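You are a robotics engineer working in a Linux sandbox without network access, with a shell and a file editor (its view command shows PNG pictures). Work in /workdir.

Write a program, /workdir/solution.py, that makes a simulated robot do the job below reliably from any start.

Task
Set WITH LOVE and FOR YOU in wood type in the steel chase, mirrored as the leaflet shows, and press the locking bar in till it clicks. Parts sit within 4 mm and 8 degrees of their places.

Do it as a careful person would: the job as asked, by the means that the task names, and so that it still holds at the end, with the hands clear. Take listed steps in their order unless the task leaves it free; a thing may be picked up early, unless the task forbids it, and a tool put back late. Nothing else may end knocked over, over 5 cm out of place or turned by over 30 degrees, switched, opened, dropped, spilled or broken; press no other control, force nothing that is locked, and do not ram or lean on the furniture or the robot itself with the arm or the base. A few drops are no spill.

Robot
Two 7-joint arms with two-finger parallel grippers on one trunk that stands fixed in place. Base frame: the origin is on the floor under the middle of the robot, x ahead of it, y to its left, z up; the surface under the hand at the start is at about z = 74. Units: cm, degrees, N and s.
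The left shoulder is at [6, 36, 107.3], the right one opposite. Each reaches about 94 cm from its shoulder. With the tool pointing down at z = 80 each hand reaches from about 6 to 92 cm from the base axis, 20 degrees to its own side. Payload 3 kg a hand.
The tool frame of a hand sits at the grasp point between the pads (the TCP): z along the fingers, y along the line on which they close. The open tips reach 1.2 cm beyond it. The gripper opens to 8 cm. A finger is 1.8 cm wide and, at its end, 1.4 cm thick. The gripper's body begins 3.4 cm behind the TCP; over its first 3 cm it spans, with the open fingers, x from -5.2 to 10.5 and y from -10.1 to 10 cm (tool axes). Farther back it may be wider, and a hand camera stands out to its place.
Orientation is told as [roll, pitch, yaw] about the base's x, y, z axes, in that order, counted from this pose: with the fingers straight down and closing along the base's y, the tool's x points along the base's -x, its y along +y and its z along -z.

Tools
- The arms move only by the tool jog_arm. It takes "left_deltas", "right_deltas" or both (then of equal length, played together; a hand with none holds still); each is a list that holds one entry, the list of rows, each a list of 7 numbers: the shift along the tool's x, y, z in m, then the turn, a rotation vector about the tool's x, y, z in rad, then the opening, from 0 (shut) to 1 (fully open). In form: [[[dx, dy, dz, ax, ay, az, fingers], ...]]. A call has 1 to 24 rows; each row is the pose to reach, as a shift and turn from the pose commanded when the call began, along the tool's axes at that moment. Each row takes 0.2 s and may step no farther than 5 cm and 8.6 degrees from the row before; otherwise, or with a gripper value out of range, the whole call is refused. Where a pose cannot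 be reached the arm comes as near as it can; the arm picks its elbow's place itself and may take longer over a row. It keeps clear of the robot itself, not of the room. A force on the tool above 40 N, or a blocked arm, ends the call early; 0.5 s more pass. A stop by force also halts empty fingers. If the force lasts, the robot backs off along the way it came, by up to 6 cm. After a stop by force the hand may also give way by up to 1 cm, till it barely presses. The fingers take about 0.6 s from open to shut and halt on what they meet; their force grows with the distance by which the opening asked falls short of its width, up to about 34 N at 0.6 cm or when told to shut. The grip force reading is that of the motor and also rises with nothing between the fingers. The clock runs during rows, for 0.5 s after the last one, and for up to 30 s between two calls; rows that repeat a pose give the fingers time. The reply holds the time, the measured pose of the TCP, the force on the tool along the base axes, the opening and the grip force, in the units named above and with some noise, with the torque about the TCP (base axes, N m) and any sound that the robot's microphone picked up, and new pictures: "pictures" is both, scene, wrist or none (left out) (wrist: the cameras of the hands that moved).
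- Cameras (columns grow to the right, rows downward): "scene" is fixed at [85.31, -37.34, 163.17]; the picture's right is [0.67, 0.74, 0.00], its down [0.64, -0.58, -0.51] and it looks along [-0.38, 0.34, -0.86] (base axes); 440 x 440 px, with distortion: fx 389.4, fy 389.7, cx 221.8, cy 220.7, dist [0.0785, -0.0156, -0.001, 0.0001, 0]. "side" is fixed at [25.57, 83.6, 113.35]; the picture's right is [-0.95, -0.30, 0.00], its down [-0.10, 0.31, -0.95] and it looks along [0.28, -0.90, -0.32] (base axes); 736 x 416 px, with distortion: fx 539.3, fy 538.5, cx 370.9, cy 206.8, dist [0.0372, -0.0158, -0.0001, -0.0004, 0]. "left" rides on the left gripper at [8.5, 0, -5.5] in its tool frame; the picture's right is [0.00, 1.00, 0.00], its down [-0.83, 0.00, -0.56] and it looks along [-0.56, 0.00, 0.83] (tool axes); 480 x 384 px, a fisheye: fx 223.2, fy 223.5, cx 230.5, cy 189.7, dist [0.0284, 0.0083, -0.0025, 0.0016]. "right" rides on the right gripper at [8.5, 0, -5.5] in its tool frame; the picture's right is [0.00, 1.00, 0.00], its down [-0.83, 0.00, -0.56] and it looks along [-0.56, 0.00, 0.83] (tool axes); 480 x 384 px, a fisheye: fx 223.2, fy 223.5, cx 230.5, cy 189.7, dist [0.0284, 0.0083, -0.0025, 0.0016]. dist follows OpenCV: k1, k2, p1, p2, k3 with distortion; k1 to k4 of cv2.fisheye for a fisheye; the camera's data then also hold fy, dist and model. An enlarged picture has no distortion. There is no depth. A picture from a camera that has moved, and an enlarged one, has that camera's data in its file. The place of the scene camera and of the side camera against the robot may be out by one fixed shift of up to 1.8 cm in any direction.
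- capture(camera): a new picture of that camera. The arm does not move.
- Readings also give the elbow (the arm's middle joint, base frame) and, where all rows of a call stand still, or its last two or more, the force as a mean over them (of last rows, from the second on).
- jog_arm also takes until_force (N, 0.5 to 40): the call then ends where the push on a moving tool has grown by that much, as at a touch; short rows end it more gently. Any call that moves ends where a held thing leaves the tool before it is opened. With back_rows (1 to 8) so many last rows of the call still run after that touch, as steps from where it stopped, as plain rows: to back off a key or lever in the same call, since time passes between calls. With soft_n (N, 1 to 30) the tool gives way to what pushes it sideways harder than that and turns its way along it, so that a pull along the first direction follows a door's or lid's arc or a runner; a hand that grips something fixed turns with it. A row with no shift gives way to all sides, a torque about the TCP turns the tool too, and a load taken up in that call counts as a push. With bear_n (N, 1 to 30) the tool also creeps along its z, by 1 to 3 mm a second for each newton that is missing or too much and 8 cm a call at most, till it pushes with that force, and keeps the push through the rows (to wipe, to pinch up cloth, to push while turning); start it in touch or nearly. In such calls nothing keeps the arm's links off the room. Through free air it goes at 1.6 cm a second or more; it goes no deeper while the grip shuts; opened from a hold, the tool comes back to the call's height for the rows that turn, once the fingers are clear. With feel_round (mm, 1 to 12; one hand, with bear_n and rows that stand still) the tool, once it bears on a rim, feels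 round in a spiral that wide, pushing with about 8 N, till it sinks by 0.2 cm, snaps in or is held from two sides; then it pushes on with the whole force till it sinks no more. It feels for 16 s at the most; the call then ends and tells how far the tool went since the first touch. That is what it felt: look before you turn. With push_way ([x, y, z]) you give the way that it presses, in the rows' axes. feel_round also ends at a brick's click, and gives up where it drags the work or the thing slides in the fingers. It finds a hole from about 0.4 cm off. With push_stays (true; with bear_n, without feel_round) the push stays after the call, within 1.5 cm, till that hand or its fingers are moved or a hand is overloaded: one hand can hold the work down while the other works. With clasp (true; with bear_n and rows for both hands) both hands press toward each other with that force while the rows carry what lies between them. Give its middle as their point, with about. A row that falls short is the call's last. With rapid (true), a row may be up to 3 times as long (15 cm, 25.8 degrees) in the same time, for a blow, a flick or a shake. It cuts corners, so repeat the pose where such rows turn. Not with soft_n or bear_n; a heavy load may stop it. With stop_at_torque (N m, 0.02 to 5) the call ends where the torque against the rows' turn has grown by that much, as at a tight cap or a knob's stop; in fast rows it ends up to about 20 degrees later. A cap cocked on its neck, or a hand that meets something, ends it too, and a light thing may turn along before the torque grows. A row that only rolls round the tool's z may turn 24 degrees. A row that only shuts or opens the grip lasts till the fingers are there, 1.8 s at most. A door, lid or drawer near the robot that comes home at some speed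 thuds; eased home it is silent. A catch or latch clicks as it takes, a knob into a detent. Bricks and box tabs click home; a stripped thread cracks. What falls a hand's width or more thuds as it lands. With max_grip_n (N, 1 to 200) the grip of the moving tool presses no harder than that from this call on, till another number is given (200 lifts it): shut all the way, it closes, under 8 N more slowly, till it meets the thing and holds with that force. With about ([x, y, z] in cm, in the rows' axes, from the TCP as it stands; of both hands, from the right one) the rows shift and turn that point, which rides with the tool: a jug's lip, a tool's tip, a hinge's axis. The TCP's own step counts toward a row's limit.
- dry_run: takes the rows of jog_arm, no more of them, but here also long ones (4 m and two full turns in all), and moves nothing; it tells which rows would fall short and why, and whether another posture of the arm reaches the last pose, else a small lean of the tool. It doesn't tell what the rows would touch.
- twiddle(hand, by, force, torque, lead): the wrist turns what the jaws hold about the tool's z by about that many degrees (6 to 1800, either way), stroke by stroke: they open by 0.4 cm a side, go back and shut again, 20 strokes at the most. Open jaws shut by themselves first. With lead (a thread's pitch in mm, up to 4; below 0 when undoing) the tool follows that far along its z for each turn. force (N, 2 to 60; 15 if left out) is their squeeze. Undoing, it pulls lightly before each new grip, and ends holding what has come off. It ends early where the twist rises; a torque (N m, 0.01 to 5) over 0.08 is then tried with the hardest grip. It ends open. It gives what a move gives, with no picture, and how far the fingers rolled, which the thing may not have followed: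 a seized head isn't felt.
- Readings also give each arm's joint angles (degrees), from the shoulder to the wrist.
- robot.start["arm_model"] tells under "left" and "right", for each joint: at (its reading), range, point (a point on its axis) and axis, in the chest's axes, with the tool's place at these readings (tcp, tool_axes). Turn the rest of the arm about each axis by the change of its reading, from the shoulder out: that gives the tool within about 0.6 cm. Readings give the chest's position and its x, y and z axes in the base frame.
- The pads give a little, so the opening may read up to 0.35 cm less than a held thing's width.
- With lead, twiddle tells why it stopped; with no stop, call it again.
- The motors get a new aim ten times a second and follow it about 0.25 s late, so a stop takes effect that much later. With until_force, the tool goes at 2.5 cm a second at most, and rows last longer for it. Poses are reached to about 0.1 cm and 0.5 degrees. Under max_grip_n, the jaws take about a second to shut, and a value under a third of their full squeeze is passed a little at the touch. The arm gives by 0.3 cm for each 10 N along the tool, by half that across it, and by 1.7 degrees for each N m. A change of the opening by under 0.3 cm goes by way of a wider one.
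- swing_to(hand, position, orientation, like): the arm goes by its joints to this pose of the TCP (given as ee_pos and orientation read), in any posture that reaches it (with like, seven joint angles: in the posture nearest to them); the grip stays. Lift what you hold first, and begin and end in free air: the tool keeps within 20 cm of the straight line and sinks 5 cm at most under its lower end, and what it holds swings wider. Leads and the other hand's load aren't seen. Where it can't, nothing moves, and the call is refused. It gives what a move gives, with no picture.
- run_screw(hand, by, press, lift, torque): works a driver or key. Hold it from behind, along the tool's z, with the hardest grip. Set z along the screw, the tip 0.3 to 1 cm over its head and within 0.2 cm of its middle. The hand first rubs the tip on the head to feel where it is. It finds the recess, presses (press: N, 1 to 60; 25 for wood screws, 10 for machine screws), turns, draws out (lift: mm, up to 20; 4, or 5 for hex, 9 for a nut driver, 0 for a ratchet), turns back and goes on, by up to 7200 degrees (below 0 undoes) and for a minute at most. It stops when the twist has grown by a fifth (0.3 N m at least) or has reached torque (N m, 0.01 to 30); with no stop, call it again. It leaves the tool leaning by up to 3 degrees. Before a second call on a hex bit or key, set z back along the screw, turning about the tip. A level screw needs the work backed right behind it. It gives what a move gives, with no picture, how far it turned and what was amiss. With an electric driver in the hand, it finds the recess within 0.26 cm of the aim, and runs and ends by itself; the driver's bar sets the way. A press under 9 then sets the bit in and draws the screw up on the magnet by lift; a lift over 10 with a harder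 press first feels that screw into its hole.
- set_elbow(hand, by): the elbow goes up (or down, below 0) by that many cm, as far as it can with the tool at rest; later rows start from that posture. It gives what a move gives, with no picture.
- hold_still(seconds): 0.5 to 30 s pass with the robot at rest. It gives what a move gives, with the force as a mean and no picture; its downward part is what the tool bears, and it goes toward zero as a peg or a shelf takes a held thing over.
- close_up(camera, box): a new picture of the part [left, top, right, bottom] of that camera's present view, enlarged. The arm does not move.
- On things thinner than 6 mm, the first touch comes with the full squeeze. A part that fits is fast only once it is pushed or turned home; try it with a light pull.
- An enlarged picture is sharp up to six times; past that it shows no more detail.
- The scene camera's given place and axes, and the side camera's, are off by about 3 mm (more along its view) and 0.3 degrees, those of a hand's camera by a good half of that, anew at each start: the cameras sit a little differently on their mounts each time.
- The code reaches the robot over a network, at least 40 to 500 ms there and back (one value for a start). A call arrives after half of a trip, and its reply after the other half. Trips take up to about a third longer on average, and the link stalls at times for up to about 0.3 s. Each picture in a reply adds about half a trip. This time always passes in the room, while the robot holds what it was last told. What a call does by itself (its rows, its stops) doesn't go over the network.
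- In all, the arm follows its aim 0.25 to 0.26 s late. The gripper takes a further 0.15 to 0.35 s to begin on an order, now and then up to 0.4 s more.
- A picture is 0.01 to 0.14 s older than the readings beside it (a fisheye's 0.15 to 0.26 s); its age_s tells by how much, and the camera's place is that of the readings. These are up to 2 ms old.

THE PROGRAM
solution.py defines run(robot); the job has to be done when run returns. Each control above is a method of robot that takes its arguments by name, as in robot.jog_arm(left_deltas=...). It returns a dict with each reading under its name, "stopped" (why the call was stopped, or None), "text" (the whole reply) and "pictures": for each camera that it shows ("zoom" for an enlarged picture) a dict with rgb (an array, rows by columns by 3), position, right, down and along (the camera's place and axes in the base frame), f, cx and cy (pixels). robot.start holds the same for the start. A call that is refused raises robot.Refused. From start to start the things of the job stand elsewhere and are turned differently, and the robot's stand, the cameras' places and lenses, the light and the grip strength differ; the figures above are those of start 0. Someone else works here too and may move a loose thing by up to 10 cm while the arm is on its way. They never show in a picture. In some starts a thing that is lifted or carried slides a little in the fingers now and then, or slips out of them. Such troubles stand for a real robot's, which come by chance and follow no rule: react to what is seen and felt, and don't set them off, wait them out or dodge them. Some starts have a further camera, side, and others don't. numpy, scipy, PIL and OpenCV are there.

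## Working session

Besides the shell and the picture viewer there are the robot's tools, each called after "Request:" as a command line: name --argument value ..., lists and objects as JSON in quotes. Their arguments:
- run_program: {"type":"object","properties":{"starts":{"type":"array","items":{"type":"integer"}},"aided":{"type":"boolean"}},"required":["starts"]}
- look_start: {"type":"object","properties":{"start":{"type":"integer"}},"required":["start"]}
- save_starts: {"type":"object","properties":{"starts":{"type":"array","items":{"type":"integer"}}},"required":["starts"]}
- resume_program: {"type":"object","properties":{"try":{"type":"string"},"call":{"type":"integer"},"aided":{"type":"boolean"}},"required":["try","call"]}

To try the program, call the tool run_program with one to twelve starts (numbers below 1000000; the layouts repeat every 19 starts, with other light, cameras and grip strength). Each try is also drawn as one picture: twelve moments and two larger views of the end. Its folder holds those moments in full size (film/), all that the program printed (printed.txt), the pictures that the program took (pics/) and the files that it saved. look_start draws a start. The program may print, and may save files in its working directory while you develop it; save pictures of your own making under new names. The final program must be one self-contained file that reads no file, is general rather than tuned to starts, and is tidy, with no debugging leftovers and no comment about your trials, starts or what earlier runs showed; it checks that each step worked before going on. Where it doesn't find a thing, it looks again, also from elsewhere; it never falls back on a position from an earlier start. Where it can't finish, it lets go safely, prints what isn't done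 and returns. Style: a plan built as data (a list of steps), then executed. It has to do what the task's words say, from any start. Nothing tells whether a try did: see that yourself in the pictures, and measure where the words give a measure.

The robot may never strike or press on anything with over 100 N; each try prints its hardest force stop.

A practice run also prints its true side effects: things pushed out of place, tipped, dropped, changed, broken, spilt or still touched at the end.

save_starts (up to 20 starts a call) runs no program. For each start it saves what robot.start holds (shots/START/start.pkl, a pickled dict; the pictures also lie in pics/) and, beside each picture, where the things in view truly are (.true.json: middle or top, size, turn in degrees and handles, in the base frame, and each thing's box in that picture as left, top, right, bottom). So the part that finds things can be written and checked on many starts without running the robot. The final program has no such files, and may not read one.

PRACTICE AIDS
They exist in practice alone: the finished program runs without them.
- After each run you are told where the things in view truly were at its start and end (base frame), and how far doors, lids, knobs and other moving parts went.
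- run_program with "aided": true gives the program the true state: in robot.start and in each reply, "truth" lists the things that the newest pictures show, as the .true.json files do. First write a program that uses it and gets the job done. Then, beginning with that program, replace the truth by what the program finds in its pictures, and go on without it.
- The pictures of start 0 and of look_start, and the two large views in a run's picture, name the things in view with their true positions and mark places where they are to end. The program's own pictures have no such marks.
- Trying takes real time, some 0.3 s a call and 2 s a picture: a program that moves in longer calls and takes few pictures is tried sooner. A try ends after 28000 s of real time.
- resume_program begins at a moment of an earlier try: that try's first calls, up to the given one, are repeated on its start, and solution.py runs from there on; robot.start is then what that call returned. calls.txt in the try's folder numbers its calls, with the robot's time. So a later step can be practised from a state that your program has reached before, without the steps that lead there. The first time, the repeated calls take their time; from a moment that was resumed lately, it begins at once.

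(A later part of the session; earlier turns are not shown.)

```bash
cd /workdir && cat src/c_view.py src/cc_fit.py src/d_chase.py
```

```text
# ---------------------------------------------------------------- pictures

CUT_SCALE = 30  # pixels to the cm in a cutout

# Each material as margins that are all above zero where a pixel has its colour. red and yellow
# are log(R/G) and log(G/B), dark is minus the log brightness, all counted from the mat's colour.
MATERIALS = {
    'wood': lambda red, yellow, dark: (8 * (red + yellow - 0.2 - 0.2 * np.clip(dark, -0.45, 0)),
                                       10 * (yellow - 1.15 * red + 0.03), 15 * (red + 0.01),
                                       3 * (1.7 - dark)),
    'brown': lambda red, yellow, dark: (10 * (red - 0.14), 10 * (1.15 * red - 0.03 - yellow),
                                        15 * yellow, 5 * (0.55 - red)),
    'green': lambda red, yellow, dark: (10 * (yellow - red - 0.13), 10 * (-red - 0.11)),
    'red': lambda red, yellow, dark: (3 * (red - 0.55), 3 * (red - 2.5 * yellow - 0.3)),
    'ink': lambda red, yellow, dark: (3 * (dark - 0.55), 4 * (0.25 - red - yellow)),
}
# The two colour channels whose difference steps up at the border of a material.
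CHANNELS = {'wood': (1, 2), 'brown': (0, 1), 'green': (1, 0)}


@dataclass
class Eye:
    """What has been learnt about a hand's camera."""
    mount: Pose                      # as given, in the tool's frame
    error: Pose = field(default_factory=lambda: Pose(np.zeros(3)))
    tint: np.ndarray = field(default_factory=lambda: np.zeros(3))  # log colour of the mat


def camera_pose(picture):
    axes = np.stack([picture['right'], picture['down'], picture['along']], axis=1)
    return Pose(np.array(picture['position'], float), Rotation.from_matrix(axes).as_matrix())


def behind_hand(lens, points, opening):
    """Whether the fingers or the palm hide points from the lens, all in the tool's frame."""
    ray, hidden = points - lens, False
    for x in (1.1, -1.1):
        share = (lens[0] - x) / np.maximum(-ray[..., 0], 1e-6)
        out = np.abs(lens[1] + ray[..., 1] * share) - opening / 2
        up = TIP - (lens[2] + ray[..., 2] * share)
        finger = (up > -0.3) & (out > -0.15) & (out < FINGER_THICKNESS + 0.4 + 0.4 * up)
        hidden = hidden | (share < 1) & (finger | (up > 3.9) & (x > 0))
    return hidden


class View:
    """A picture of a hand's camera, with its geometry and its colour maps."""

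    def __init__(self, picture, eye, opening, given=None):
        self.rgb = np.asarray(picture['rgb'])
        self.eye, self.opening = eye, opening
        self.given = given or camera_pose(picture)
        self.tool = self.given @ eye.mount.inverse()
        self.focal = np.array([picture['f'], picture.get('fy', picture['f'])])
        self.centre = np.array([picture['cx'], picture['cy']])
        self.fisheye = picture['dist'] if picture.get('model') == 'fisheye' else None
        self.size = np.array(self.rgb.shape[1::-1])
        self.maps = {}

    @property
    def pose(self):
        return self.given @ self.eye.error

    def sharpness(self, point):
        """Pixels to the cm at a point."""
        return self.focal[0] / np.linalg.norm(point - self.pose.p, axis=-1)

    def project(self, points):
        local = self.pose.into(points)
        across, depth = local[..., :2], local[..., 2:]
        if self.fisheye is None:
            return self.centre + self.focal * across / np.maximum(depth, 1e-3)
        radius = np.linalg.norm(across, axis=-1, keepdims=True) + 1e-9
        angle = np.arctan2(radius, depth)
        bent = angle * np.polyval([*self.fisheye[::-1], 1], angle ** 2)
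        return self.centre + self.focal * across * bent / radius

    def shows(self, points):
        """Whether points lie in the picture, clear of the hand."""
        pixels = self.project(points)
        inside = np.all((pixels > 1) & (pixels < self.size - 2), axis=-1)
        if self.fisheye is not None:
            inside &= np.linalg.norm(pixels - self.centre, axis=-1) < 1.1 * self.focal[0]
        return inside & ~behind_hand(self.eye.mount.p, self.tool.into(points), self.opening)

    def paint(self, image, outlines, value):
        loops = [np.round(self.project(loop).clip(-2000, 2000) * 16).astype(np.int32)
                 for loop in outlines]
        cv2.fillPoly(image, loops, value, shift=4)

    def paint_solid(self, image, corners, value):
        pixels = np.round(self.project(corners).clip(-2000, 2000) * 16).astype(np.int32)
        cv2.fillConvexPoly(image, cv2.convexHull(pixels), value, shift=4)

    def cover(self, things, rim=1):
        """A mask of the pixels that these things take, with a rim of so many pixels."""
        image = np.zeros(self.size[::-1], np.uint8)
        for thing in things:
            for pose, half in thing.boxes():
                corners = pose.out(box_corners(half))
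                if self.pose.into(corners)[:, 2].min() > 0:
                    self.paint_solid(image, corners, 1)
        return cv2.dilate(image, np.ones((2 * rim + 1, 2 * rim + 1)))

    def sample(self, image, points):
        """Values of an image of this view at a two-dimensional array of points."""
        pixels = self.project(points).astype(np.float32)
        return cv2.remap(image, pixels, None, cv2.INTER_LINEAR, borderMode=cv2.BORDER_REPLICATE)

    def map(self, name):
        """How much each pixel looks like this material, from 0 to 1."""
        if name not in self.maps:
            self.maps[name] = self.judge(name)
        return self.maps[name]

    def judge(self, name):
        if name == 'face':
            return np.maximum(self.map('ink'), self.map('red'))
        if name == 'furniture':  # wood in stretches far wider than any block
            wood = morph(self.map('wood') > 0.3, cv2.MORPH_CLOSE, 3)
            _, labels, stats, _ = cv2.connectedComponentsWithStats(wood.astype(np.uint8))
            return (wood & (stats[:, cv2.CC_STAT_AREA] > 3000)[labels]).astype(np.float32)
        smooth = cv2.GaussianBlur(self.rgb.astype(np.float32), (0, 0), 0.7)
        logs = np.log(smooth + 6) - self.eye.tint.astype(np.float32)
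        dark = -logs.mean(axis=2)
        if name == 'dark':  # not bounded: minus the brightness, that of the mat being 1
            return -np.exp(-dark)
        margins = MATERIALS[name](logs[..., 0] - logs[..., 1], logs[..., 1] - logs[..., 2], dark)
        rough = np.clip(0.5 + np.min(margins, axis=0), 0, 1)
        if self.fisheye is not None or name not in CHANNELS:
            return rough
        # Blur leaves a border half way up the step in colour.
        square, mask = np.ones((5, 5)), (rough > 0.5).astype(np.uint8)
        step = np.subtract(*(np.exp(logs[..., k]) for k in CHANNELS[name]))
        low, high = cv2.erode(step, square), cv2.dilate(step, square)
        border = (step - low) / np.maximum(high - low, 0.04)
        return np.where(cv2.erode(mask, square), 1, border * cv2.dilate(mask, np.ones((3, 3))))


class Cutout(View):
    """The part of a view round a point, as a camera aimed there would show it."""

    def __init__(self, view, point, radius):
        camera, side = view.pose, int(2 * radius * CUT_SCALE)
        distance = np.linalg.norm(point - camera.p)
        along = (point - camera.p) / distance
        right = unit(np.cross(camera.R[:, 1], along))
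        self.given = Pose(camera.p, np.stack([right, np.cross(along, right), along], axis=1))
        self.eye, self.fisheye, self.maps = Eye(None, tint=view.eye.tint), None, {}
        self.focal = np.full(2, CUT_SCALE * distance)
        self.centre, self.size = np.full(2, (side - 1) / 2), np.full(2, side)
        cells = side // 2
        half = (side / 2) * (1 - 1 / cells) / CUT_SCALE
        sheet = level_grid((0, 0), (half, half), distance, 2 * half / (cells - 1))
        sheet = self.given.out(sheet.swapaxes(0, 1))
        pixels = cv2.resize(view.project(sheet).astype(np.float32), (2 * side, 2 * side))
        self.rgb = cv2.resize(cv2.remap(view.rgb, pixels, None, cv2.INTER_LINEAR), (side, side),
                              interpolation=cv2.INTER_AREA)
        self.usable = cv2.resize(view.shows(sheet).astype(np.float32), (side, side)) > 0.99

    @property
    def pose(self):
        return self.given

    def shows(self, points):
        pixels = np.round(self.project(points)).astype(int)
        inside = np.all((pixels > 1) & (pixels < self.size - 2), axis=-1)
        pixels = pixels.clip(0, self.size - 1)
        return inside & self.usable[pixels[..., 1], pixels[..., 0]]


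def level_grid(centre, half, z, step):
    """Points of a level plane; x runs along the first index and y along the second."""
    xs, ys = (c + np.arange(-h, h + step / 2, step) for c, h in zip(centre, half))
    return np.stack([*np.meshgrid(xs, ys, indexing='ij'), np.full((len(xs), len(ys)), z)], -1)


def patches(mask, grid):
    """The points of a grid, grouped by the connected parts of a mask."""
    count, labels = cv2.connectedComponents(mask.astype(np.uint8))
    return [grid[labels == k] for k in range(1, count)]


def morph(mask, operation, width):
    disc = cv2.getStructuringElement(cv2.MORPH_ELLIPSE, (width, width))
    return cv2.morphologyEx(mask.astype(np.uint8), operation, disc) > 0


def seen_share(views, grid, test):
    """For each point, the share of the views showing it in which it passes a test."""
    shown = np.array([view.shows(grid) for view in views])
    passed = np.array([test(view) for view in views])
    return (shown * passed).sum(0) / np.maximum(shown.sum(0), 1)


# ---------------------------------------------------------------- fitting models to edges

def edge(start, end, out, facing, spacing, trim=0.08):
    """Rows of point, tangent, the way out of the material, and two ways that face the viewer."""
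    start, end = np.array(start, float), np.array(end, float)
    count = max(1, round(np.linalg.norm(end - start) / spacing))
    shares = trim + (1 - 2 * trim) * (np.arange(count) + 0.5) / count
    tangent = unit(end - start)
    return [[start + s * (end - start), tangent, out, *facing] for s in shares]


@functools.cache
def unit_box_edges(counts):
    rows, axes = [], np.eye(3)
    for a, b, c in itertools.permutations(range(3)):
        for seen, hidden in itertools.product((axes[a], -axes[a]), (axes[b], -axes[b])):
            rows += edge(seen + hidden - axes[c], seen + hidden + axes[c], hidden,
                         (seen, -hidden), 2 / counts[c])
    return np.array(rows, float)


def box_edges(half):
    """Edges of a box; each counts where it is a part of the outline."""
    rows = unit_box_edges(tuple(np.round(6 * half ** 0.6).astype(int))).copy()
    rows[:, 0] *= half
    return rows


def outline_points(view, pose, edges):
    """The points of a model's edges that a view shows as borders, and the ways across them."""
    points = pose.out(edges[:, 0])
    tangent, out, first, second = (edges[:, k] @ pose.R.T for k in range(1, 5))
    sight = unit(view.pose.p - points)
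    used = (np.sum(first * sight, 1) > 0.02) & (np.sum(second * sight, 1) > 0)
    used &= view.shows(points)
    across = unit(np.cross(tangent[used], sight[used]))
    return points[used], across * np.where(np.sum(across * out[used], 1) < 0, -1, 1)[:, None]


def probe(view, material, pose, edges, reach):
    """Looks across a model's edges for the material's border.

    Gives the edge points, the directions looked along and how far off the border was found."""
    points, across = outline_points(view, pose, edges)
    if not len(points):
        return points, across, np.zeros(0)
    step = max(0.6 / view.sharpness(pose.p), reach / 20)
    offsets = step * np.arange(-int(reach / step) - 3, int(reach / step) + 4)
    values = view.sample(view.map(material), points[:, None] + offsets[:, None] * across[:, None])
    drop, offsets = values[:, :-4] - values[:, 4:], offsets[2:-2]
    best = np.argmax(drop / (1 + (offsets / reach) ** 2), axis=1)
    peak = drop[np.arange(len(best)), best]
    near = np.abs(np.arange(len(offsets)) - best[:, None]) <= 3
    weights = near * np.maximum(drop - 0.5 * peak[:, None], 0) + 1e-9
    found = peak > (0.1 if material == 'dark' else 0.25)
    return points[found], across[found], (weights @ offsets / weights.sum(1))[found]


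def robust_solve(rows, gaps, prior_rows, prior_gaps, scale):
    """Least squares in which far-off edge points count little. Priors come ready weighted."""
    step = np.zeros(prior_rows.shape[1])
    for widen in (3, 1.5, 1):
        weights = 1 / (1 + ((gaps - rows @ step) / (scale * widen)) ** 2) / (3 * scale) ** 2
        step = np.linalg.solve(rows.T @ (rows * weights[:, None]) + prior_rows.T @ prior_rows,
                               rows.T @ (gaps * weights) + prior_rows.T @ prior_gaps)
    return step


def motion_rows(points, across, centre):
    return np.hstack([across, np.cross(points - centre, across)])


def moved(pose, step):
    return Pose(pose.p + step[:3], from_rotvec(step[3:6]) @ pose.R)


def resting(floor, slack):
    """A prior that lays a box flat on a floor, to within slack."""
    def prior(pose, half):
        k = np.argmax(np.abs(pose.R[2]))
        tilt = np.cross(pose.R[:, k] * np.sign(pose.R[2, k]), UP)
        rows = np.zeros((3, 9))
        rows[0, 2], rows[0, 6 + k], rows[1, 3], rows[2, 4] = 1, -1, 1, 1
        return rows / slack, np.array([floor + half[k] - pose.p[2], tilt[0], tilt[1]]) / slack
    return prior


def near(anchor, shifts, turns, axes=np.eye(3)):
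    """A prior that keeps a box by an anchor: within so many cm along and degrees about axes."""
    weights = np.kron(np.eye(2), axes.T) / np.r_[shifts, np.radians(turns)][:, None]

    def prior(pose, _):
        gaps = np.r_[anchor.p - pose.p, to_rotvec(anchor.R @ pose.R.T)]
        return np.hstack([weights, np.zeros((6, 3))]), weights @ gaps
    return prior


def fit_box(views, material, pose, half, reaches, prior=None, play=0.0, edges=None):
    """Fits a box to the borders of a material; its half sides may change by about play."""
    usual = half
    for reach in reaches:
        outline = box_edges(half) if edges is None else edges
        points, across, gaps = map(np.concatenate, zip(
            *(probe(view, material, pose, outline, reach) for view in views)))
        local = pose.into(points)
        growth = np.sign(local) * (np.abs(local) > half - 1e-6) * (across @ pose.R)
        spread = np.r_[[0.6] * 3, [0.6 / half.max()] * 3, play + np.full(3, 1e-5)]
        priors, pulls = np.diag(1 / spread), np.r_[np.zeros(6), usual - half] / spread
        if prior:
            rows, wanted = prior(pose, half)
            priors, pulls = np.vstack([priors, rows]), np.r_[pulls, wanted]
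        step = robust_solve(np.hstack([motion_rows(points, across, pose.p), growth]), gaps,
                            priors, pulls, reach / 5)
        pose, half = moved(pose, step), np.clip(half + step[6:], 0.55 * usual, 1.6 * usual)
    return pose, half


# ---------------------------------------------------------------- the chase

def chase_edges():
    (ix, iy), rows = CHASE_INSIDE, []
    ox, oy = CHASE_INSIDE + CHASE_WALL
    floor, x, y = -CHASE_DEPTH * UP, np.eye(3)[0], np.eye(3)[1]
    for s in (1, -1):
        rows += edge((s * ox, -oy, 0), (s * ox, oy, 0), s * x, (UP, -s * x), 0.6)
        rows += edge((-ox, s * oy, 0), (ox, s * oy, 0), s * y, (UP, -s * y), 0.3)
        inner = [((s * ix, 1 - iy, 0), (s * ix, iy - 1, 0), -s * x, 0.6),
                 ((0.7 - ix, s * iy, 0), (NOTCH_X - NOTCH_HALF, s * iy, 0), -s * y, 0.3),
                 ((NOTCH_X + NOTCH_HALF, s * iy, 0), (ix - 0.7, s * iy, 0), -s * y, 0.3)]
        for start, end, out, spacing in inner:
            rows += edge(start, end, out, (UP, -out), spacing)
            rows += edge(start + floor, end + floor, out, (UP, out), spacing)
    return np.array(rows, float)


def spot_chase(view, z):
    """A rough pose of the chase, a dark frame of known size, or None."""
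    step = 0.25
    grid = level_grid((55, 0), (34, 40), z - MAT_BELOW / 2, step)
    light = np.log(view.sample(view.rgb, grid).mean(axis=2, dtype=np.float32) + 10)
    window = level_grid((0, 0), (10, 13), 0, step)
    best, pose = 0.4, None
    for yaw in range(-30, 31, 3):
        local = np.abs(window @ turn('z', yaw))[..., :2]
        off_wall = np.max(local - CHASE_INSIDE - CHASE_WALL / 2, axis=-1)
        pattern = np.where(np.abs(off_wall) < CHASE_WALL / 2, -3.0, 1.0 * (np.abs(off_wall) < 2.4))
        scores = cv2.matchTemplate(light, pattern.astype(np.float32), cv2.TM_CCOEFF_NORMED)
        if scores.max() > best:
            corner = np.array(np.unravel_index(scores.argmax(), scores.shape))
            middle = tuple(corner + np.array(window.shape[:2]) // 2)
            best, pose = scores.max(), Pose(grid[middle] + UP * MAT_BELOW / 2, turn('z', yaw))
    return pose


def fit_chase(views, chase, reaches, calibrate, height_play=1.0):
    """Fits the chase's pose, and if asked the errors of the cameras' mounts, to its edges.

    Gives the pose and the typical distance of the edges from where the model has them."""
    edges = chase_edges()
    eyes = list({id(view.eye): view.eye for view in views}.values()) if calibrate else []
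    for reach in reaches:
        rows, gaps = [], []
        for view in views:
            points, across, found = probe(view, 'dark', chase, edges, reach)
            camera = view.pose
            own = -motion_rows(camera.into(points), across @ camera.R, 0)
            rows.append(np.hstack([motion_rows(points, across, chase.p)]
                                  + [own * (eye is view.eye) for eye in eyes]))
            gaps.append(found)
        rows, gaps = np.vstack(rows), np.concatenate(gaps)
        spread = [1, 1, height_play if calibrate else 0.001, 1e-5, 1e-5, 0.1]
        spread += [0.2, 0.2, 0.3, 0.003, 0.003, 0.003] * len(eyes)
        errors = [np.r_[eye.error.p, to_rotvec(eye.error.R)] for eye in eyes]
        pull = -np.concatenate([np.zeros(6), *errors])
        step = robust_solve(rows, gaps, np.diag(1 / np.array(spread)), pull / spread, reach / 6)
        chase = moved(chase, step)
        for k, eye in enumerate(eyes, 1):
            eye.error = eye.error @ Pose(step[6 * k:6 * k + 3], from_rotvec(step[6 * k + 3:6 * k + 6]))
    return chase, np.median(np.abs(gaps)) if len(gaps) > 40 else np.inf


def mat_colour(view, chase):
    """The log colour of the mat round the chase."""
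    grid = level_grid(chase.p[:2], CHASE_INSIDE + 5, chase.p[2] - MAT_BELOW, 0.5)
    clear = np.any(np.abs(chase.into(grid))[..., :2] > CHASE_INSIDE + 3, axis=-1) & view.shows(grid)
    return np.median(np.log(view.sample(view.rgb, grid)[clear] + 6.0), axis=0)
```

```bash
cd /workdir && cat src/f_bench.py src/g_type.py
```

```text
# ---------------------------------------------------------------- the mat, the leaflet, the bars

@dataclass(eq=False)
class Slab:
    """A box that stays where it is."""
    pose: Pose
    half: np.ndarray

    def boxes(self):
        return [(self.pose, self.half)]


def box_distance(points, pose, half):
    """How far points are from a box; below zero inside it."""
    over = np.abs(pose.into(points)) - half
    return np.linalg.norm(np.maximum(over, 0), axis=-1) + np.minimum(over.max(axis=-1), 0)


def chase_walls(chase):
    slabs, (ix, iy) = [], CHASE_INSIDE
    for s in (1, -1):
        for middle, half in (((s * (ix + CHASE_WALL / 2), 0), (CHASE_WALL / 2, iy + CHASE_WALL)),
                             ((0, s * (iy + CHASE_WALL / 2)), (ix, CHASE_WALL / 2))):
            slabs.append(Slab(chase @ Pose(np.array([*middle, -1.0])), np.array([*half, 1.0])))
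    return slabs + [Slab(chase @ Pose(-UP * (CHASE_DEPTH + 1)), np.array([ix, iy, 1.0]))]


def find_mat(views, chase):
    """The mat is the dark rectangle round the chase, on a light table."""
    local = level_grid((0, 0), (35, 50), -MAT_BELOW, 0.25)
    grid = chase.out(local)
    table = seen_share(views, grid, lambda view: view.sample(
        (view.map('dark') < -1.3) * (1 - view.map('wood')), grid))
    bounds = []
    for k in (0, 1):
        band = np.abs(local[..., 1 - k]) < CHASE_INSIDE[1 - k] + 5
        places = local[..., k].mean(1 - k)[(table * band).sum(1 - k) / band.sum(1 - k) > 0.3]
        bounds.append([places[places < -CHASE_INSIDE[k] - 2].max(initial=-50),
                       places[places > CHASE_INSIDE[k] + 2].min(initial=50)])
    low, high = np.array([*bounds, [-TABLE_BELOW, -MAT_BELOW]]).T
    return Slab(*fit_box(views, 'dark', chase @ Pose((low + high) / 2), (high - low) / 2,
                         (1.0, 0.5), resting(chase.p[2] - TABLE_BELOW, 1e-3), np.array([1, 1, 0])))


def find_leaflet(views, chase):
    """The leaflet leans back behind the chase: the plane on which its pictures agree."""
    def plane(back, yaw, lean):
        return Pose(chase.p + (back, 0, -TABLE_BELOW), turn('z', yaw) @ turn('y', lean - 90))

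    def strokes(view, points, blur):
        """The upright strokes of the print, and where the view shows them."""
        shade = cv2.GaussianBlur(view.sample(view.map('dark'), points), (0, 0), blur)
        shown = morph(view.shows(points), cv2.MORPH_ERODE, 5)
        slope = np.gradient(shade, axis=1)
        return np.sign(slope) * np.sqrt(np.maximum(np.abs(slope) - 0.02, 0)), shown

    def likeness(guess, sheet, blur):
        layers = [strokes(view, plane(*guess).out(sheet), blur) for view in views]
        pairs = [(a * both, b * both) for (a, one), (b, other) in itertools.combinations(layers, 2)
                 for both in [one & other]]
        return sum(a * b for a, b in pairs), sum(a * a + b * b for a, b in pairs) / 2

    def misfit(guess, blur):
        shared, whole = likeness(guess, middle_part, blur)
        return -shared.sum() / (whole.sum() + 1)

    middle_part = level_grid((16, 0), (14, 18), 0, 0.6)
    guesses = itertools.product(np.arange(8, 30, 1.0), (-8, 0, 8), range(10, 55, 5))
    best = min((minimize(misfit, guess, args=(0.7,), method='Nelder-Mead', options={
        'initial_simplex': guess + np.vstack([np.zeros(3), np.diag([1, 3, 3])]), 'xatol': 0.05})
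        for guess in sorted(guesses, key=lambda guess: misfit(guess, 1.5))[:4]),
        key=lambda result: result.fun)
    if best.fun > -0.5:
        return None
    sheet = level_grid((16, 0), (14, 50), 0, 0.5)
    shared, whole = (part.sum(axis=0) for part in likeness(best.x, sheet, 0.7))
    printed = np.convolve(2 * shared - whole, np.ones(int(4 * LEAFLET_HALF[1]) - 7), 'same')
    middle = sheet[0, printed > 0.98 * printed.max(), 1].mean()
    return Slab(plane(*best.x) @ Pose(np.array([LEAFLET_HALF[0], middle, 0.3 - LEAFLET_HALF[2]])),
                LEAFLET_HALF)


@dataclass(eq=False)
class Bar:
    """Its frame: origin in the middle of its body, x along it, z up."""
    sort: str
    pose: Pose
    is_set: bool = False
    rivals, upright = (), True

    @property
    def material(self):
        return BARS[self.sort][0]

    @property
    def half(self):
        return np.array(BARS[self.sort][1]) / 2

    def boxes(self):
        knob = [(self.pose @ Pose(UP * (self.half[2] + KNOB_HEIGHT / 2)),
                 np.array([KNOB_WIDTH, KNOB_WIDTH, KNOB_HEIGHT]) / 2)]
        return [(self.pose, self.half)] + knob * (self.sort == LOCKING_BAR)

    def fitted(self, views, reaches, prior=None):
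        pose, _ = fit_box(views, self.material, self.pose, self.half, reaches, prior)
        return replace(self, pose=pose)

    def misfit(self, views):
        """The share of its outline in these views that isn't where its colour ends."""
        edges, met, expected = box_edges(self.half), 0, 0
        for view in views:
            gaps = probe(view, self.material, self.pose, edges, 0.4)[2]
            met += np.sum(np.abs(gaps) < 0.08 + 0.7 / view.sharpness(self.pose.p))
            expected += len(outline_points(view, self.pose, edges)[0])
        return 1 - met / expected if expected > 15 else 1.0


def spot_bar(sort, views, grid):
    """The bar of this sort, roughly, if it lies among the points of a grid."""
    material, (length, width, _) = BARS[sort]
    share = seen_share(views, grid, lambda view: view.sample(view.map(material), grid))
    step = grid[1, 0, 0] - grid[0, 0, 0]
    for part in sorted(patches(morph(share > 0.55, cv2.MORPH_CLOSE, int(3 / step)), grid),
                       key=len, reverse=True):
        middle, sides, angle = cv2.minAreaRect(part[:, :2].astype(np.float32))
        if 0.75 * length < max(sides) < 1.2 * length and min(sides) < 2.5 * width:
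            yaw = angle if sides[0] > sides[1] else angle + 90
            return Bar(sort, Pose(np.array([*middle, np.median(part[:, 2])]), turn('z', yaw)))
    return None


# ---------------------------------------------------------------- the wood type

# A block's frame: origin in the middle of its body, y toward the letter's top, z out of its face.
BLOCK_DEPTH, BODY_HEIGHT, SPACE_HEIGHT, RELIEF = 2.5, 2.12, 2.0, 0.18
SPACE, HEART = 'space', 'heart'
HALF_TURN_ALIKE = ('H', 'I', 'O', 'S', SPACE)


def both_sides(*right_half):
    return [*right_half, *((-x, y) for x, y in reversed(right_half) if x)]


# Each sort's width and the outlines of its face as it prints, in tenths of a mm.
SORTS = {
    SPACE: (139, []),
    HEART: (209, [both_sides((0, 58), (14, 76), (39, 86), (71, 80), (89, 55), (88, 20), (71, -8),
                             (28, -48), (0, -82))]),
    'A': (239, [both_sides((66, 103), (101, -103), (32, -103), (22, -69)),
                both_sides((0, 70), (24, -40))]),
    'E': (189, [[(-75, 103), (71, 103), (71, 67), (-4, 67), (-4, 21), (68, 21), (68, -13),
                 (-4, -13), (-4, -67), (75, -67), (75, -103), (-75, -103)]]),
    'F': (189, [[(-75, 103), (75, 103), (75, 67), (0, 67), (0, 27), (71, 27), (71, -8), (0, -8),
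                 (0, -103), (-75, -103)]]),
    'H': (219, [both_sides((20, 27), (20, 103), (91, 103), (91, -103), (20, -103), (20, -8))]),
    'I': (129, [both_sides((36, 103), (36, -103))]),
    'L': (189, [[(-76, 103), (-4, 103), (-4, -70), (76, -70), (76, -103), (-76, -103)]]),
    'O': (219, [both_sides((31, 103), (78, 88), (92, 58), (92, -58), (78, -88), (31, -103)),
                both_sides((0, 75), (20, 58), (20, -58), (0, -75))]),
    'R': (209, [[(-87, 103), (53, 103), (86, 79), (85, 30), (64, 7), (81, -17), (81, -103),
                 (17, -103), (17, -7), (-16, -7), (-16, -103), (-87, -103)],
                [(-16, 72), (22, 66), (22, 27), (-16, 22)]]),
    'S': (199, [[(-49, 101), (42, 101), (79, 73), (76, 43), (22, 46), (0, 75), (-24, 46), (73, -8),
                 (86, -55), (53, -102), (-44, -102), (-81, -75), (-83, -30), (-23, -33), (-2, -80),
                 (27, -41), (-74, 23), (-87, 67)]]),
    'T': (199, [both_sides((82, 103), (82, 67), (36, 67), (36, -103))]),
    'U': (219, [both_sides((0, -74), (20, -57), (20, 103), (92, 103), (92, -55), (77, -90),
                           (31, -102))]),
    'V': (219, [both_sides((0, -45), (28, 103), (92, 103), (50, -103))]),
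    'W': (319, [both_sides((30, 103), (54, -33), (77, 103), (141, 103), (104, -103), (21, -103),
                           (0, 3))]),
    'Y': (209, [both_sides((0, 28), (22, 103), (87, 103), (34, -29), (32, -103))]),
}
QUARTER_TURNS = Rotation.create_group('O').as_matrix().round()


@functools.cache
def body_half(sort):
    return np.array([SORTS[sort][0] / 100, BLOCK_DEPTH,
                     SPACE_HEIGHT if sort == SPACE else BODY_HEIGHT]) / 2


@functools.cache
def face_outlines(sort):
    """The mirrored outlines at the foot of the relief, each with the wood to its right."""
    loops = []
    for k, outline in enumerate(SORTS[sort][1]):
        loop = np.array([(-x / 100, y / 100, body_half(sort)[2]) for x, y in outline])
        anticlockwise = np.cross(loop, np.roll(loop, -1, axis=0))[:, 2].sum() > 0
        loops.append(loop if anticlockwise == (k == 0) else loop[::-1])
    return loops


@functools.cache
def block_edges(sort):
    """Where the wood ends: at the body's outline and against the relief."""
    rows = list(box_edges(body_half(sort)))
    for loop in face_outlines(sort):
        for start, end in zip(loop, np.roll(loop, -1, axis=0)):
            inward = np.cross(UP, unit(end - start))
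            rows += edge(start, end, inward, (UP, -inward), 0.35, 0.15)
            rows += edge(start + UP * RELIEF, end + UP * RELIEF, inward, (UP, inward), 0.35, 0.15)
    return np.array(rows, float)


@dataclass(eq=False)
class Block:
    sort: str
    pose: Pose
    rivals: tuple = ()  # other guesses at it that the pictures don't rule out
    is_staged: bool = False
    is_set: bool = False
    material = 'wood'

    @property
    def half(self):
        return body_half(self.sort)

    @property
    def upright(self):
        return self.pose.R[2, 2] > 0.8

    def boxes(self):
        relief = UP * RELIEF / 2 * (self.sort != SPACE)
        return [(self.pose @ Pose(relief), self.half + relief)]

    def labels(self, view):
        """A picture of it: 1 where wood shows, 2 where the relief does."""
        image = np.zeros(view.size[::-1], np.uint8)
        behind = self.pose.into(view.pose.p)[2] < self.half[2]
        if not behind:
            view.paint_solid(image, self.pose.out(box_corners(self.half)), 1)
        for rise in np.linspace(0, RELIEF, 3):
            view.paint(image, [self.pose.out(loop + UP * rise)
                               for loop in face_outlines(self.sort)], 2)
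        if behind:
            view.paint_solid(image, self.pose.out(box_corners(self.half)), 1)
        return image

    def gain(self, views):
        """The area, in square cm, in which these cutouts bear it out, less where they don't."""
        total = 0.0
        for view in views:
            labels = self.labels(view) * view.usable
            total += (2 * view.map('wood')[labels == 1] - 1).sum()
            total += (view.map('red' if self.sort == HEART else 'ink')[labels == 2] - 0.5).sum()
        face_down = self.sort != SPACE and self.pose.R[2, 2] < -0.8  # it looks like a space
        return total / CUT_SCALE ** 2 - 0.5 * face_down

    def misfit(self, views):
        """The share of wrong pixels in it and in a band round it."""
        wrong = area = 0
        for view in views:
            labels = self.labels(view)
            counted = (cv2.dilate(labels, np.ones((9, 9))) > 0) & view.usable
            wrong += np.sum(((view.map('wood') > 0.5) != (labels == 1)) & counted)
            area += np.sum((labels > 0) & view.usable)
        return wrong / area if area > 2 * CUT_SCALE ** 2 else 1.0

    def fitted(self, views, reaches, prior=None):
        pose, _ = fit_box(views, 'wood', self.pose, self.half, reaches, prior,
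                          edges=block_edges(self.sort))
        return replace(self, pose=pose)


def same_way_up(a, b):
    """Whether two guesses at one block come to the same, given the sort's symmetry."""
    cosines = np.sum(a.pose.R * b.pose.R, axis=0)
    if a.sort == SPACE:
        cosines = np.abs(cosines)
    elif a.sort in HALF_TURN_ALIKE:
        cosines[:2] = np.abs(cosines[:2])
    return a.sort == b.sort and cosines.min() > 0.8


def cutouts(views, point, others):
    """The sharpest part round a point from each standpoint, with the other things masked."""
    best, around = {}, point + box_corners(np.ones(3))
    for view in views:
        shown, standpoint = view.shows(around).sum(), tuple(view.given.p.round())
        sharpness = min(view.sharpness(point), CUT_SCALE)
        if shown >= 5 and sharpness > 16 and shown * sharpness > best.get(standpoint, (0,))[0]:
            best[standpoint] = shown * sharpness, view
    parts = [Cutout(view, point, 3.3) for _, view in list(best.values())[-5:]]
    for part in parts:
        part.usable &= part.cover(others) == 0
    return parts


def box_gain(views, pose, half):
    """The area of wood that a box covers in these cutouts, less that of the ground."""
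    gain = 0.0
    for view in views:
        wood = view.map('wood')
        ground = 1 - np.maximum(wood, view.map('face'))
        gain += (wood - ground)[(view.cover([Slab(pose, half)], 0) > 0) & view.usable].sum()
    return gain


def guess_box(views, seed, tilted):
    """The box of about a block's size that best fits the wood round a seed on the floor."""
    shapes = [(yaw, np.full(3, 1.1)) for yaw in range(0, 90, 30)]
    shapes += [(yaw, np.array([1.5, 1.1, 1.1])) for yaw in range(15, 180, 45)]
    tilts = [(22, way) for way in range(0, 360, 90)] if tilted else [(0, 0)]
    boxes = []
    for (yaw, half), (tilt, way) in itertools.product(shapes, tilts):
        pose = Pose(seed + UP * (1.4 if tilt else 1.1),
                    turn('z', yaw + way) @ turn('x', tilt) @ turn('z', -way))
        box = fit_box(views, 'wood', pose, half, (0.9, 0.7),
                      None if tilt else resting(seed[2], 0.07), 0.3)
        boxes.append(fit_box(views, 'wood', *box, (0.5, 0.3, 0.2), None, 0.2))
    return max(boxes, key=lambda box: box_gain(views, *box))


def read_box(views, pose, half):
    """Guesses at which sort a box is and which way up, with the best for each side as its face."""
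    guesses = [Block(sort, Pose(pose.p, pose.R @ axes)) for sort in SORTS for axes in QUARTER_TURNS
               if np.abs(np.abs(axes) @ body_half(sort) - half).max() < 0.25
               and (sort != SPACE or (pose.R @ axes)[2, 2] > -0.5)]
    best = []
    for guess in sorted(guesses, key=lambda guess: -guess.gain(views)):
        new_side = all(guess.pose.R[:, 2] @ other.pose.R[:, 2] < 0.8 for other in best)
        if new_side or len(best) < 6 and not any(same_way_up(guess, other) for other in best):
            best.append(guess)
    return [guess.fitted(views, (0.25, 0.15, 0.1)) for guess in best]


def identify(views, seed):
    """The block that stands at a seed on the floor, or None if none fits these cutouts."""
    if len(views) < 2:
        return None
    ranked = []
    for tilted in (False, True):
        ranked += [(guess.gain(views), guess)
                   for guess in read_box(views, *guess_box(views, seed, tilted))]
        ranked.sort(key=lambda pair: -pair[0])
        if ranked and ranked[0][1].misfit(views) < 0.09:
            break
    if not ranked or ranked[0][1].misfit(views) > 0.2:
        return None
    top, best = ranked[0]
    return replace(best, rivals=tuple(guess for gain, guess in ranked
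                                      if gain > top - 0.25 and not same_way_up(guess, best)))


def block_votes(views, grid, shown, known):
    """How much each point of a grid looks like the inside of a block that isn't known yet."""
    solid, fresh = [], []
    for view in views:
        taken, wood = view.cover(known), view.map('wood')
        filled = cv2.morphologyEx(np.maximum(wood, taken), cv2.MORPH_CLOSE, np.ones((3, 3)))
        solid.append(view.sample(np.maximum(filled, view.map('face')), grid))
        fresh.append(view.sample(wood * (1 - taken), grid))
    count = shown.sum(0)
    votes = np.where(shown, solid, 1).min(0) * (shown * fresh).sum(0) / np.maximum(count, 1)
    return cv2.GaussianBlur(votes * (count >= 2), (0, 0), 2)
```

```bash
cd /workdir && cat src/h_hand.py src/i_bench.py src/j_ways.py
```

```text
# ---------------------------------------------------------------- a hand

class OutOfReach(Trouble):
    """An arm fell short of a pose."""


@functools.cache
def hand_points(opening):
    """Points on the outside of the fingers and, with some margin, of the rest of the hand."""
    points = []
    for side, up in itertools.product((1, -1), (0, 0.5, 1.0, 1.6, 2.4, 3.4, 4.6)):
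        half, thickness = FINGER_WIDTH / 2 + 0.04 * up, FINGER_THICKNESS + 0.1 + 0.25 * up
        points += [(half * a, side * (opening / 2 + thickness * b), TIP - up)
                   for a, b in itertools.product(np.linspace(-1, 1, 5), np.linspace(0, 1, 4))
                   if up == 0 or abs(a) == 1 or b in (0, 1)]
    for z, half in ((-3.1, 2.5), (-4.3, 3.2), (-5.5, 3.6), (-7.5, 3.6), (-9.5, 3.6)):
        points += [(half * a, y, z) for a in ((-1, -0.3, 0.3, 1) if z > -4 else (-1, 1))
                   for y in np.linspace(-10.6, 10.6, 15)]
    points += itertools.product((5.5, 7.2, 8.9, 10.3), (-2.6, -0.9, 0.9, 2.6), (-4.4, -7.5))
    points += [(6 * np.cos(a), 6 * np.sin(a), z) for z in (-11.5, -13.5, -16, -20, -25, -30)
               for a in np.linspace(0, 2 * np.pi, 20, endpoint=False)]
    return np.array(points, float)


class Hand:
    def __init__(self, robot, name):
        self.robot, self.name = robot, name
        self.side = 1 if name == 'left' else -1
        self.shoulder = np.add(robot.start['chest position'], robot.start['arm_model'][name]['point'][0])
        self.park = Pose(self.shoulder + (32, 6 * self.side, -5), tool_axes(0))
        self.read(robot.start)
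        self.usual_joints = self.joints
        self.aim = self.pose                           # the pose last commanded
        self.opening = min(self.width, FULL_OPENING)   # the opening last commanded
        self.load = None                               # what it holds, posed in the tool's frame
        self.heard = ''
        self.lens = robot.start['pictures'][name]
        self.eye = Eye(self.pose.inverse() @ camera_pose(self.lens))

    def read(self, reply):
        axes = Rotation.from_euler('xyz', reply[f'{self.name}_orientation'], degrees=True)
        self.pose = Pose(np.array(reply[f'{self.name}_ee_pos'], float), axes.as_matrix() @ DOWNWARD)
        self.width = reply[f'{self.name}_gripper_width']
        self.force = np.array(reply[f'{self.name}_wrist_force'])
        self.joints = reply[f'{self.name}_joint angles']

    def held(self):
        """The load, posed in the room."""
        return replace(self.load, pose=self.pose @ self.load.pose)

    def easy_yaw(self, point):
        """The yaw at which the wrist's last joint is in the middle of its range."""
        return heading(point - self.shoulder) - 45 * self.side

    def twist(self, pose):
        return wrap(heading(pose.R[:, 1]) - 90 - self.easy_yaw(pose.p))

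    def can_turn_to(self, *poses):
        return all(abs(self.twist(pose)) < 155 for pose in poses)

    def path(self, start, goals, step=4.5, turn_step=8.2):
        """Poses from a start through goals, turning the way that the wrist's range allows."""
        poses = []
        for ends in itertools.pairwise([start, *goals]):
            yaws = [self.easy_yaw(end.p) + self.twist(end) for end in ends]
            a, b = (np.r_[end.p, yaw, np.degrees(to_rotvec(tool_axes(yaw).T @ end.R))]
                    for end, yaw in zip(ends, yaws))
            count = max(np.linalg.norm((b - a)[:3]) / step, np.linalg.norm((b - a)[3:]) / turn_step)
            poses += [Pose(at[:3], tool_axes(at[3]) @ from_rotvec(np.radians(at[4:])))
                      for at in np.linspace(a, b, int(count) + 2)[1:]]
        return poses

    def deltas(self, poses):
        steps = (self.aim.inverse() @ pose for pose in poses)
        return {f'{self.name}_deltas': [[
            [*(step.p / 100).tolist(), *to_rotvec(step.R).tolist(), self.opening / FULL_OPENING]
            for step in steps]]}

    def reaches(self, goals):
        """Whether the arm can go from where it is through these poses."""
        poses = self.path(self.aim, goals, step=100, turn_step=60)
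        return 'fall short' not in self.robot.dry_run(**self.deltas(poses[:24]))['text']

    def jog(self, poses, **options):
        """Runs rows through these poses. Tells whether they were stopped."""
        for first in range(0, len(poses), 20):
            reply = self.robot.jog_arm(**self.deltas(poses[first:first + 20]), **options)
            self.read(reply)
            self.heard += reply['text']
            self.aim = poses[first:first + 20][-1]
            short = 'out of reach' in reply['text']
            if reply['stopped'] or short or 'bear_n' in options:
                self.aim = self.pose.shifted(-self.pose.R @ (GIVE * (self.force @ self.pose.R)))
            if reply['stopped'] and self.load:
                self.jog_still(1)
            if self.load and self.width < 0.6:
                lost, self.load = self.load, None
                raise Trouble(f'the {lost.sort} slipped out of the fingers')
            if short:
                raise OutOfReach(f'the {self.name} arm does not reach where it was sent')
            if reply['stopped']:
                return True
        return False

    def jog_still(self, rows):
        self.read(self.robot.jog_arm(**self.deltas([self.aim] * rows)))

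    def move(self, *goals, step=4.5):
        """Goes through free air, with a short halt at each goal."""
        poses = []
        for start, goal in itertools.pairwise([self.aim, *goals]):
            poses += self.path(start, [goal], step) + [goal]
        began = self.aim
        if self.jog(poses) or np.linalg.norm(self.force) > 15:
            self.jog(self.path(self.aim, [self.pose.shifted(2 * unit(began.p - self.pose.p))]))
            raise Trouble(f'the {self.name} hand met something on its way')
        off = np.linalg.norm(self.pose.p - self.aim.p)
        if np.linalg.norm(self.force) < 3:  # the readings tell where the commands really point
            error, share = self.aim.inverse() @ self.pose, 0.4 if off < 0.2 else 0.9
            self.aim = self.aim @ Pose(error.p * share, from_rotvec(to_rotvec(error.R) * share))
        return off

    def settle(self, goal, tolerance=0.07):
        for _ in range(3):
            if self.move(goal, step=2.0) < tolerance and angle_between(self.pose.R, goal.R) < 0.3:
                break

    def feel(self, *goals, force=3.0, step=0.25):
        """Goes slowly and stops at a touch. Tells whether it touched."""
        return self.jog(self.path(self.aim, goals, step, 2.0), until_force=force)

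    def is_contorted(self):
        """Whether the elbow or the wrist has rolled far from its usual posture."""
        return abs(self.joints[2]) > 75 or abs(self.joints[4]) > 75

    def swing_to_park(self):
        self.read(self.robot.swing_to(hand=self.name, position=self.park.p.tolist(),
                                      orientation=[0, 0, 0], like=self.usual_joints))
        self.aim = self.pose

    def set_opening(self, opening):
        self.opening = float(np.clip(opening, 0, FULL_OPENING))
        self.jog_still(1)

    def expected_view(self, pose):
        """The geometry of the picture that the camera would take with the tool at a pose."""
        return View(self.lens, self.eye, self.width, pose @ self.eye.mount)

    def capture(self):
        return View(self.robot.capture(camera=self.name)['pictures'][self.name], self.eye, self.width)

    def zoom_box(self, points):
        """The square of the picture that holds these points, as far as it shows them."""
        view = self.expected_view(self.pose)
        pixels = view.project(points).clip(0, view.size)
        side = np.clip(np.ptp(pixels, axis=0).max(), 80, view.size)
        low = np.clip((pixels.min(0) + pixels.max(0) - side) / 2, 0, view.size - side)
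        return np.r_[low, low + side].astype(int)

    def zoom(self, points):
        reply = self.robot.close_up(camera=self.name, box=self.zoom_box(points).tolist())
        return View(reply['pictures']['zoom'], self.eye, self.width)


# ---------------------------------------------------------------- what is known of the bench

class Bench:
    def __init__(self, chase):
        self.chase, self.mat, self.leaflet = chase, None, None
        self.things = []  # the blocks and bars that have been made out
        self.lumps = []   # wood that hasn't

    def fixtures(self):
        table = Slab(self.chase @ Pose(-UP * (TABLE_BELOW + 5)), np.array([90, 90, 5.0]))
        return [table, *chase_walls(self.chase), *filter(None, [self.mat])]

    def others(self, thing):
        return [other for other in self.things if other is not thing]

    def floor(self, points):
        """The height of the chase's bed, the mat or the table, whichever is under each point."""
        in_chase = np.all(np.abs(self.chase.into(points))[..., :2] < CHASE_INSIDE, axis=-1)
        on_mat = np.all(np.abs(self.mat.pose.into(points))[..., :2] < self.mat.half[:2], axis=-1)
        return self.chase.p[2] - np.select([in_chase, on_mat], [CHASE_DEPTH, MAT_BELOW], TABLE_BELOW)

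    def room(self, points, but=None, most=2.0):
        """How near points come to anything but one thing, counted up to most."""
        least = most
        if self.leaflet:
            least = min(least, box_distance(points, self.leaflet.pose, self.leaflet.half).min())
        low = points[points[:, 2] < self.chase.p[2] + 3 + most]
        if len(low):
            middle, radius = (low.min(0) + low.max(0)) / 2, np.linalg.norm(np.ptp(low, axis=0)) / 2
            for thing in self.fixtures() + self.others(but) + self.lumps:
                for pose, half in thing.boxes():
                    if np.linalg.norm(pose.p - middle) < radius + np.linalg.norm(half) + least:
                        least = min(least, box_distance(low, pose, half).min())
        return least

    def grid(self, centre=None, half=(25, 50)):
        """Points a little over the floor, round a centre or all over the work area."""
        centre = self.chase.out((-2, 0, 0)) if centre is None else centre
        grid = level_grid(centre[:2], half, 0, 0.25)
        grid[..., 2] = (self.floor(grid) if self.mat else self.chase.p[2] - MAT_BELOW) + 0.6
        return grid

    def prior(self, thing):
        """Where a thing lies flat its height is that of the floor; else it is about as it was."""
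        slopes = np.abs(thing.pose.R[2])
        height = thing.half[slopes.argmax()]
        floor = self.floor(thing.pose.out(box_corners(0.7 * thing.half))).max()
        if slopes @ thing.half < height + 0.2 and abs(thing.pose.p[2] - height - floor) < 0.25:
            return resting(floor, 0.005)
        return near(thing.pose, (0.3, 0.3, 0.08), (1, 2, 4), thing.pose.R if thing.upright else np.eye(3))

    def shown(self, view, points):
        """Whether a view shows these points, with neither the leaflet nor wooden furniture there."""
        sheet, half = self.leaflet.pose, self.leaflet.half
        lens, ends = sheet.into(view.pose.p), sheet.into(points)
        share = (lens[2] - half[2]) / np.maximum(lens[2] - ends[..., 2:], 1e-6)
        crossing = np.abs(lens + share * (ends - lens))[..., :2]
        hidden = (share[..., 0] < 1) & np.all(crossing < half[:2] + 1, axis=-1)
        if view.fisheye is not None and points.ndim == 3:
            hidden |= view.sample(view.map('furniture'), points) > 0
        return view.shows(points) & ~hidden

    def forget_missing(self, view):
        """Forgets the things that a picture shows to be gone from where they were."""
        for thing in list(self.things):
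            corners = thing.pose.out(box_corners(thing.half))
            if self.shown(view, corners).all() and view.sharpness(thing.pose.p) > 6.5:
                own = (view.cover([thing], 0) > 0) & (view.cover(self.others(thing), 0) == 0)
                if own.sum() > 60 and view.map(thing.material)[own].mean() < 0.2:
                    self.things.remove(thing)

    def strange_wood(self, view):
        """Patches of wood in a picture that belong to nothing known, as points in the room."""
        grid = self.grid()
        wood = view.map('wood') * (1 - view.cover(self.things))
        mask = morph((view.sample(wood, grid) > 0.5) & self.shown(view, grid), cv2.MORPH_CLOSE, 5)
        return [part for part in patches(morph(mask, cv2.MORPH_OPEN, 3), grid) if len(part) > 20]

    def add_bars(self, views):
        for sort in BARS.keys() - {thing.sort for thing in self.things}:
            bar = spot_bar(sort, views, self.grid())
            if bar:
                bar = bar.fitted(views, (1.0, 0.7, 0.5, 0.3),
                                 near(bar.pose, (2, 2, 0.5), (0.2, 3, 10), bar.pose.R))
                self.things.append(bar.fitted(views, (0.3, 0.2), self.prior(bar)))

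    def add_blocks(self, wide, sharp, grid):
        """Adds the new blocks that stand on a grid. What can't be made out is kept as a lump."""
        shown = np.array([self.shown(view, grid) for view in wide])
        untried, failed = np.ones(grid.shape[:2]), []
        while True:
            votes = block_votes(wide, grid, shown, self.things) * untried
            if votes.max() < 0.2:
                break
            seed = grid[np.unravel_index(votes.argmax(), votes.shape)] - UP * 0.6
            untried *= np.linalg.norm((grid - seed)[..., :2], axis=-1) > 1.3
            if not self.add_block(sharp, seed):
                failed.append(seed)
        for seed in failed:
            if self.room(seed[None] + UP) > 0.5 and not self.add_block(sharp, seed):
                self.lumps.append(Slab(Pose(seed + UP * 1.4), np.array([1.5, 1.5, 1.4])))

    def add_block(self, views, seed):
        parts = cutouts(views, seed + UP, self.things)
        block = identify(parts, seed)
        if block:
            self.things.append(block.fitted(parts, (0.15, 0.1), self.prior(block)))
        return block


# ---------------------------------------------------------------- ways to take hold and put down

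@dataclass
class Carry:
    hand: Hand
    thing: object
    hold: Pose       # the tool in the thing's frame, as it lies
    load: Pose       # the thing in the tool's frame, once the fingers have shut
    target: Pose     # where the thing goes
    opening: float = FULL_OPENING

    @property
    def take(self):
        return self.thing.pose @ self.hold

    @property
    def leave(self):
        return self.target @ self.load.inverse()


def look_alikes(thing):
    """The turns of a thing's own frame after which it looks the same."""
    flips = [np.eye(3), turn('z', 180), turn('x', 180), turn('y', 180)]
    return flips[:4 if thing.sort == SPACE else 2 if thing.sort in (*BARS, 'I', 'O') else 1]


def axes_closing_along(direction, lean=0.0):
    """The tool as upright as this closing direction allows, then leaned."""
    down = unit(direction * direction[2] - UP)
    return np.stack([np.cross(direction, down), direction, down], axis=1) @ turn('y', lean)


def away(tool, by):
    """A tool pose lifted in the plane of its pads."""
    return tool.shifted(-axes_closing_along(tool.R[:, 1])[:, 2] * by)


def least_turn(a, b):
    """The smallest rotation that takes one direction to another."""
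    return Rotation.align_vectors([b], [a])[0].as_matrix()


def nearest_axis(axes, direction):
    both = np.hstack([axes, -axes])
    return both[:, np.argmax(direction @ both)]


def fit_fingers(bench, carry):
    """Finds an opening with which the hand gets to its hold. Tells whether there is one."""
    take, thing = carry.take, carry.thing
    if abs(take.R[2, 1]) > 0.55 or not carry.hand.can_turn_to(take):
        return False
    width = 2 * np.abs(carry.hold.R[:, 1]) @ thing.half if thing.sort != LOCKING_BAR else KNOB_WIDTH
    for margin, wanted in ((1.6, 0.15), (1.0, 0.15), (0.6, 0.1), (0.45, 0.05)):
        points = hand_points(round(width + margin, 1))
        if all(bench.room(away(take, by).out(points), thing) > wanted + 0.05 * by
               for by in (0, 1, 2.5, HOVER)):
            carry.opening = width + margin
            return True
    return False


def setting_carries(bench, hands, thing, step):
    """The carries that take a thing straight to its place in the chase, the best first."""
    for hand, (along, high, yaw), alike in itertools.product(hands, step.holds(), look_alikes(thing)):
        target = bench.chase @ Pose(np.array([step.x, step.y, thing.half[2] - CHASE_DEPTH]),
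                                    turn('z', -90) @ alike)
        leave = bench.chase @ Pose(np.array([step.x, step.y, high - CHASE_DEPTH]) + along,
                                   tool_axes(yaw))
        carry = Carry(hand, thing, target.inverse() @ leave, leave.inverse() @ target, target)
        if carry.take.R[2, 2] < -0.8 and hand.can_turn_to(leave) and fit_fingers(bench, carry):
            yield carry


def free_spots(bench, thing):
    """Points of the mat with room round them, the best first."""
    spots = bench.mat.pose.out(level_grid((0, 0), bench.mat.half[:2] - 3, bench.mat.half[2], 1.5))
    spots = spots.reshape(-1, 3)
    room = np.min([box_distance(spots + UP * 0.5, *box)
                   for other in chase_walls(bench.chase) + bench.others(thing) + bench.lumps
                   for box in other.boxes()], axis=0)
    room = np.minimum(room, box_distance(spots, bench.leaflet.pose, bench.leaflet.half) - 9)
    score = np.minimum(room, 5.5) - 0.05 * np.linalg.norm(spots - thing.pose.p, axis=1)
    return spots[[k for k in np.argsort(-score)[:60:4] if room[k] > 2.5]]


def free_holds(thing, flip):
    """Holds on a block as cost, closing direction, and the leans to take it and to leave it."""
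    axes = thing.pose.R
    directions = [(0.0, axes[:, k] * sign) for k in range(3) for sign in (1, -1)]
    if flip:
        leans = [(-35, 50), (-30, 50), (-25, 50), (-20, 50), (-35, 40), (-15, 55)]
        options = [(abs(abs(a - b) - 82) / 10, a, b) for pair in leans for a, b in (pair, pair[::-1])]
    else:
        options = [(abs(lean) / 15, lean, lean) for lean in (0, -15, 15, -30, 30, 45)]
        for yaw in range(0, 360, 10):
            direction = turn('z', yaw)[:, 0]
            askew = np.degrees(np.arccos(min(1, direction @ nearest_axis(axes, direction))))
            directions.append((1 + askew / 6, direction))
    holds = [(cost + more, direction, *leans) for cost, direction in directions
             for more, *leans in options if abs(direction[2]) < 0.55]
    return sorted(holds, key=lambda hold: hold[0])


def staging_carries(bench, hands, thing, flip):
    """The carries that take a block to a free spot; with flip they turn its face upward."""
    spots = free_spots(bench, thing)
    for (_, closing, first, last), hand in itertools.product(free_holds(thing, flip), hands):
        squared = least_turn(nearest_axis(thing.pose.R, closing), closing) @ thing.pose.R
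        take_axes = axes_closing_along(closing, first)
        in_hand = take_axes.T @ squared
        tipped = tool_axes(0, last) @ in_hand
        righting = least_turn(nearest_axis(tipped, UP), UP)
        rise = (righting @ tipped)[2, 2]
        if flip and (abs(rise) if thing.sort == SPACE else rise) < squared[2, 2] + 0.5:
            continue
        if not flip:
            tipped = righting @ tipped
        for back in (0.5, 0.8, 1.1, 1.35):
            take = Pose(thing.pose.p, take_axes).backed(back)
            carry = Carry(hand, thing, thing.pose.inverse() @ take, Pose(UP * back, in_hand), None)
            if fit_fingers(bench, carry) and fit_landing(bench, carry, tipped, spots):
                yield carry
                break


def fit_landing(bench, carry, axes, spots):
    """Finds a spot and a yaw at which to put a block down. Tells whether there are any."""
    height = np.abs(axes[2]) @ carry.thing.half
    points = hand_points(round(carry.opening + 0.6, 1))
    yaws = sorted(range(0, 360, 20), key=lambda yaw: abs(wrap(heading(axes[:, 1]) + yaw)))
    for spot, yaw in itertools.product(spots, yaws):
        carry.target = Pose(spot + UP * height, turn('z', yaw) @ axes)
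        leave = carry.leave
        if leave.out(points)[:, 2].min() < spot[2] + 0.2:
            return False
        if abs(carry.hand.twist(leave)) < 120 and bench.room(leave.out(points), carry.thing) > 0.19:
            if bench.room(leave.out(points[points[:, 2] < -1]), carry.thing) > 0.5:
                return True
    return False
```

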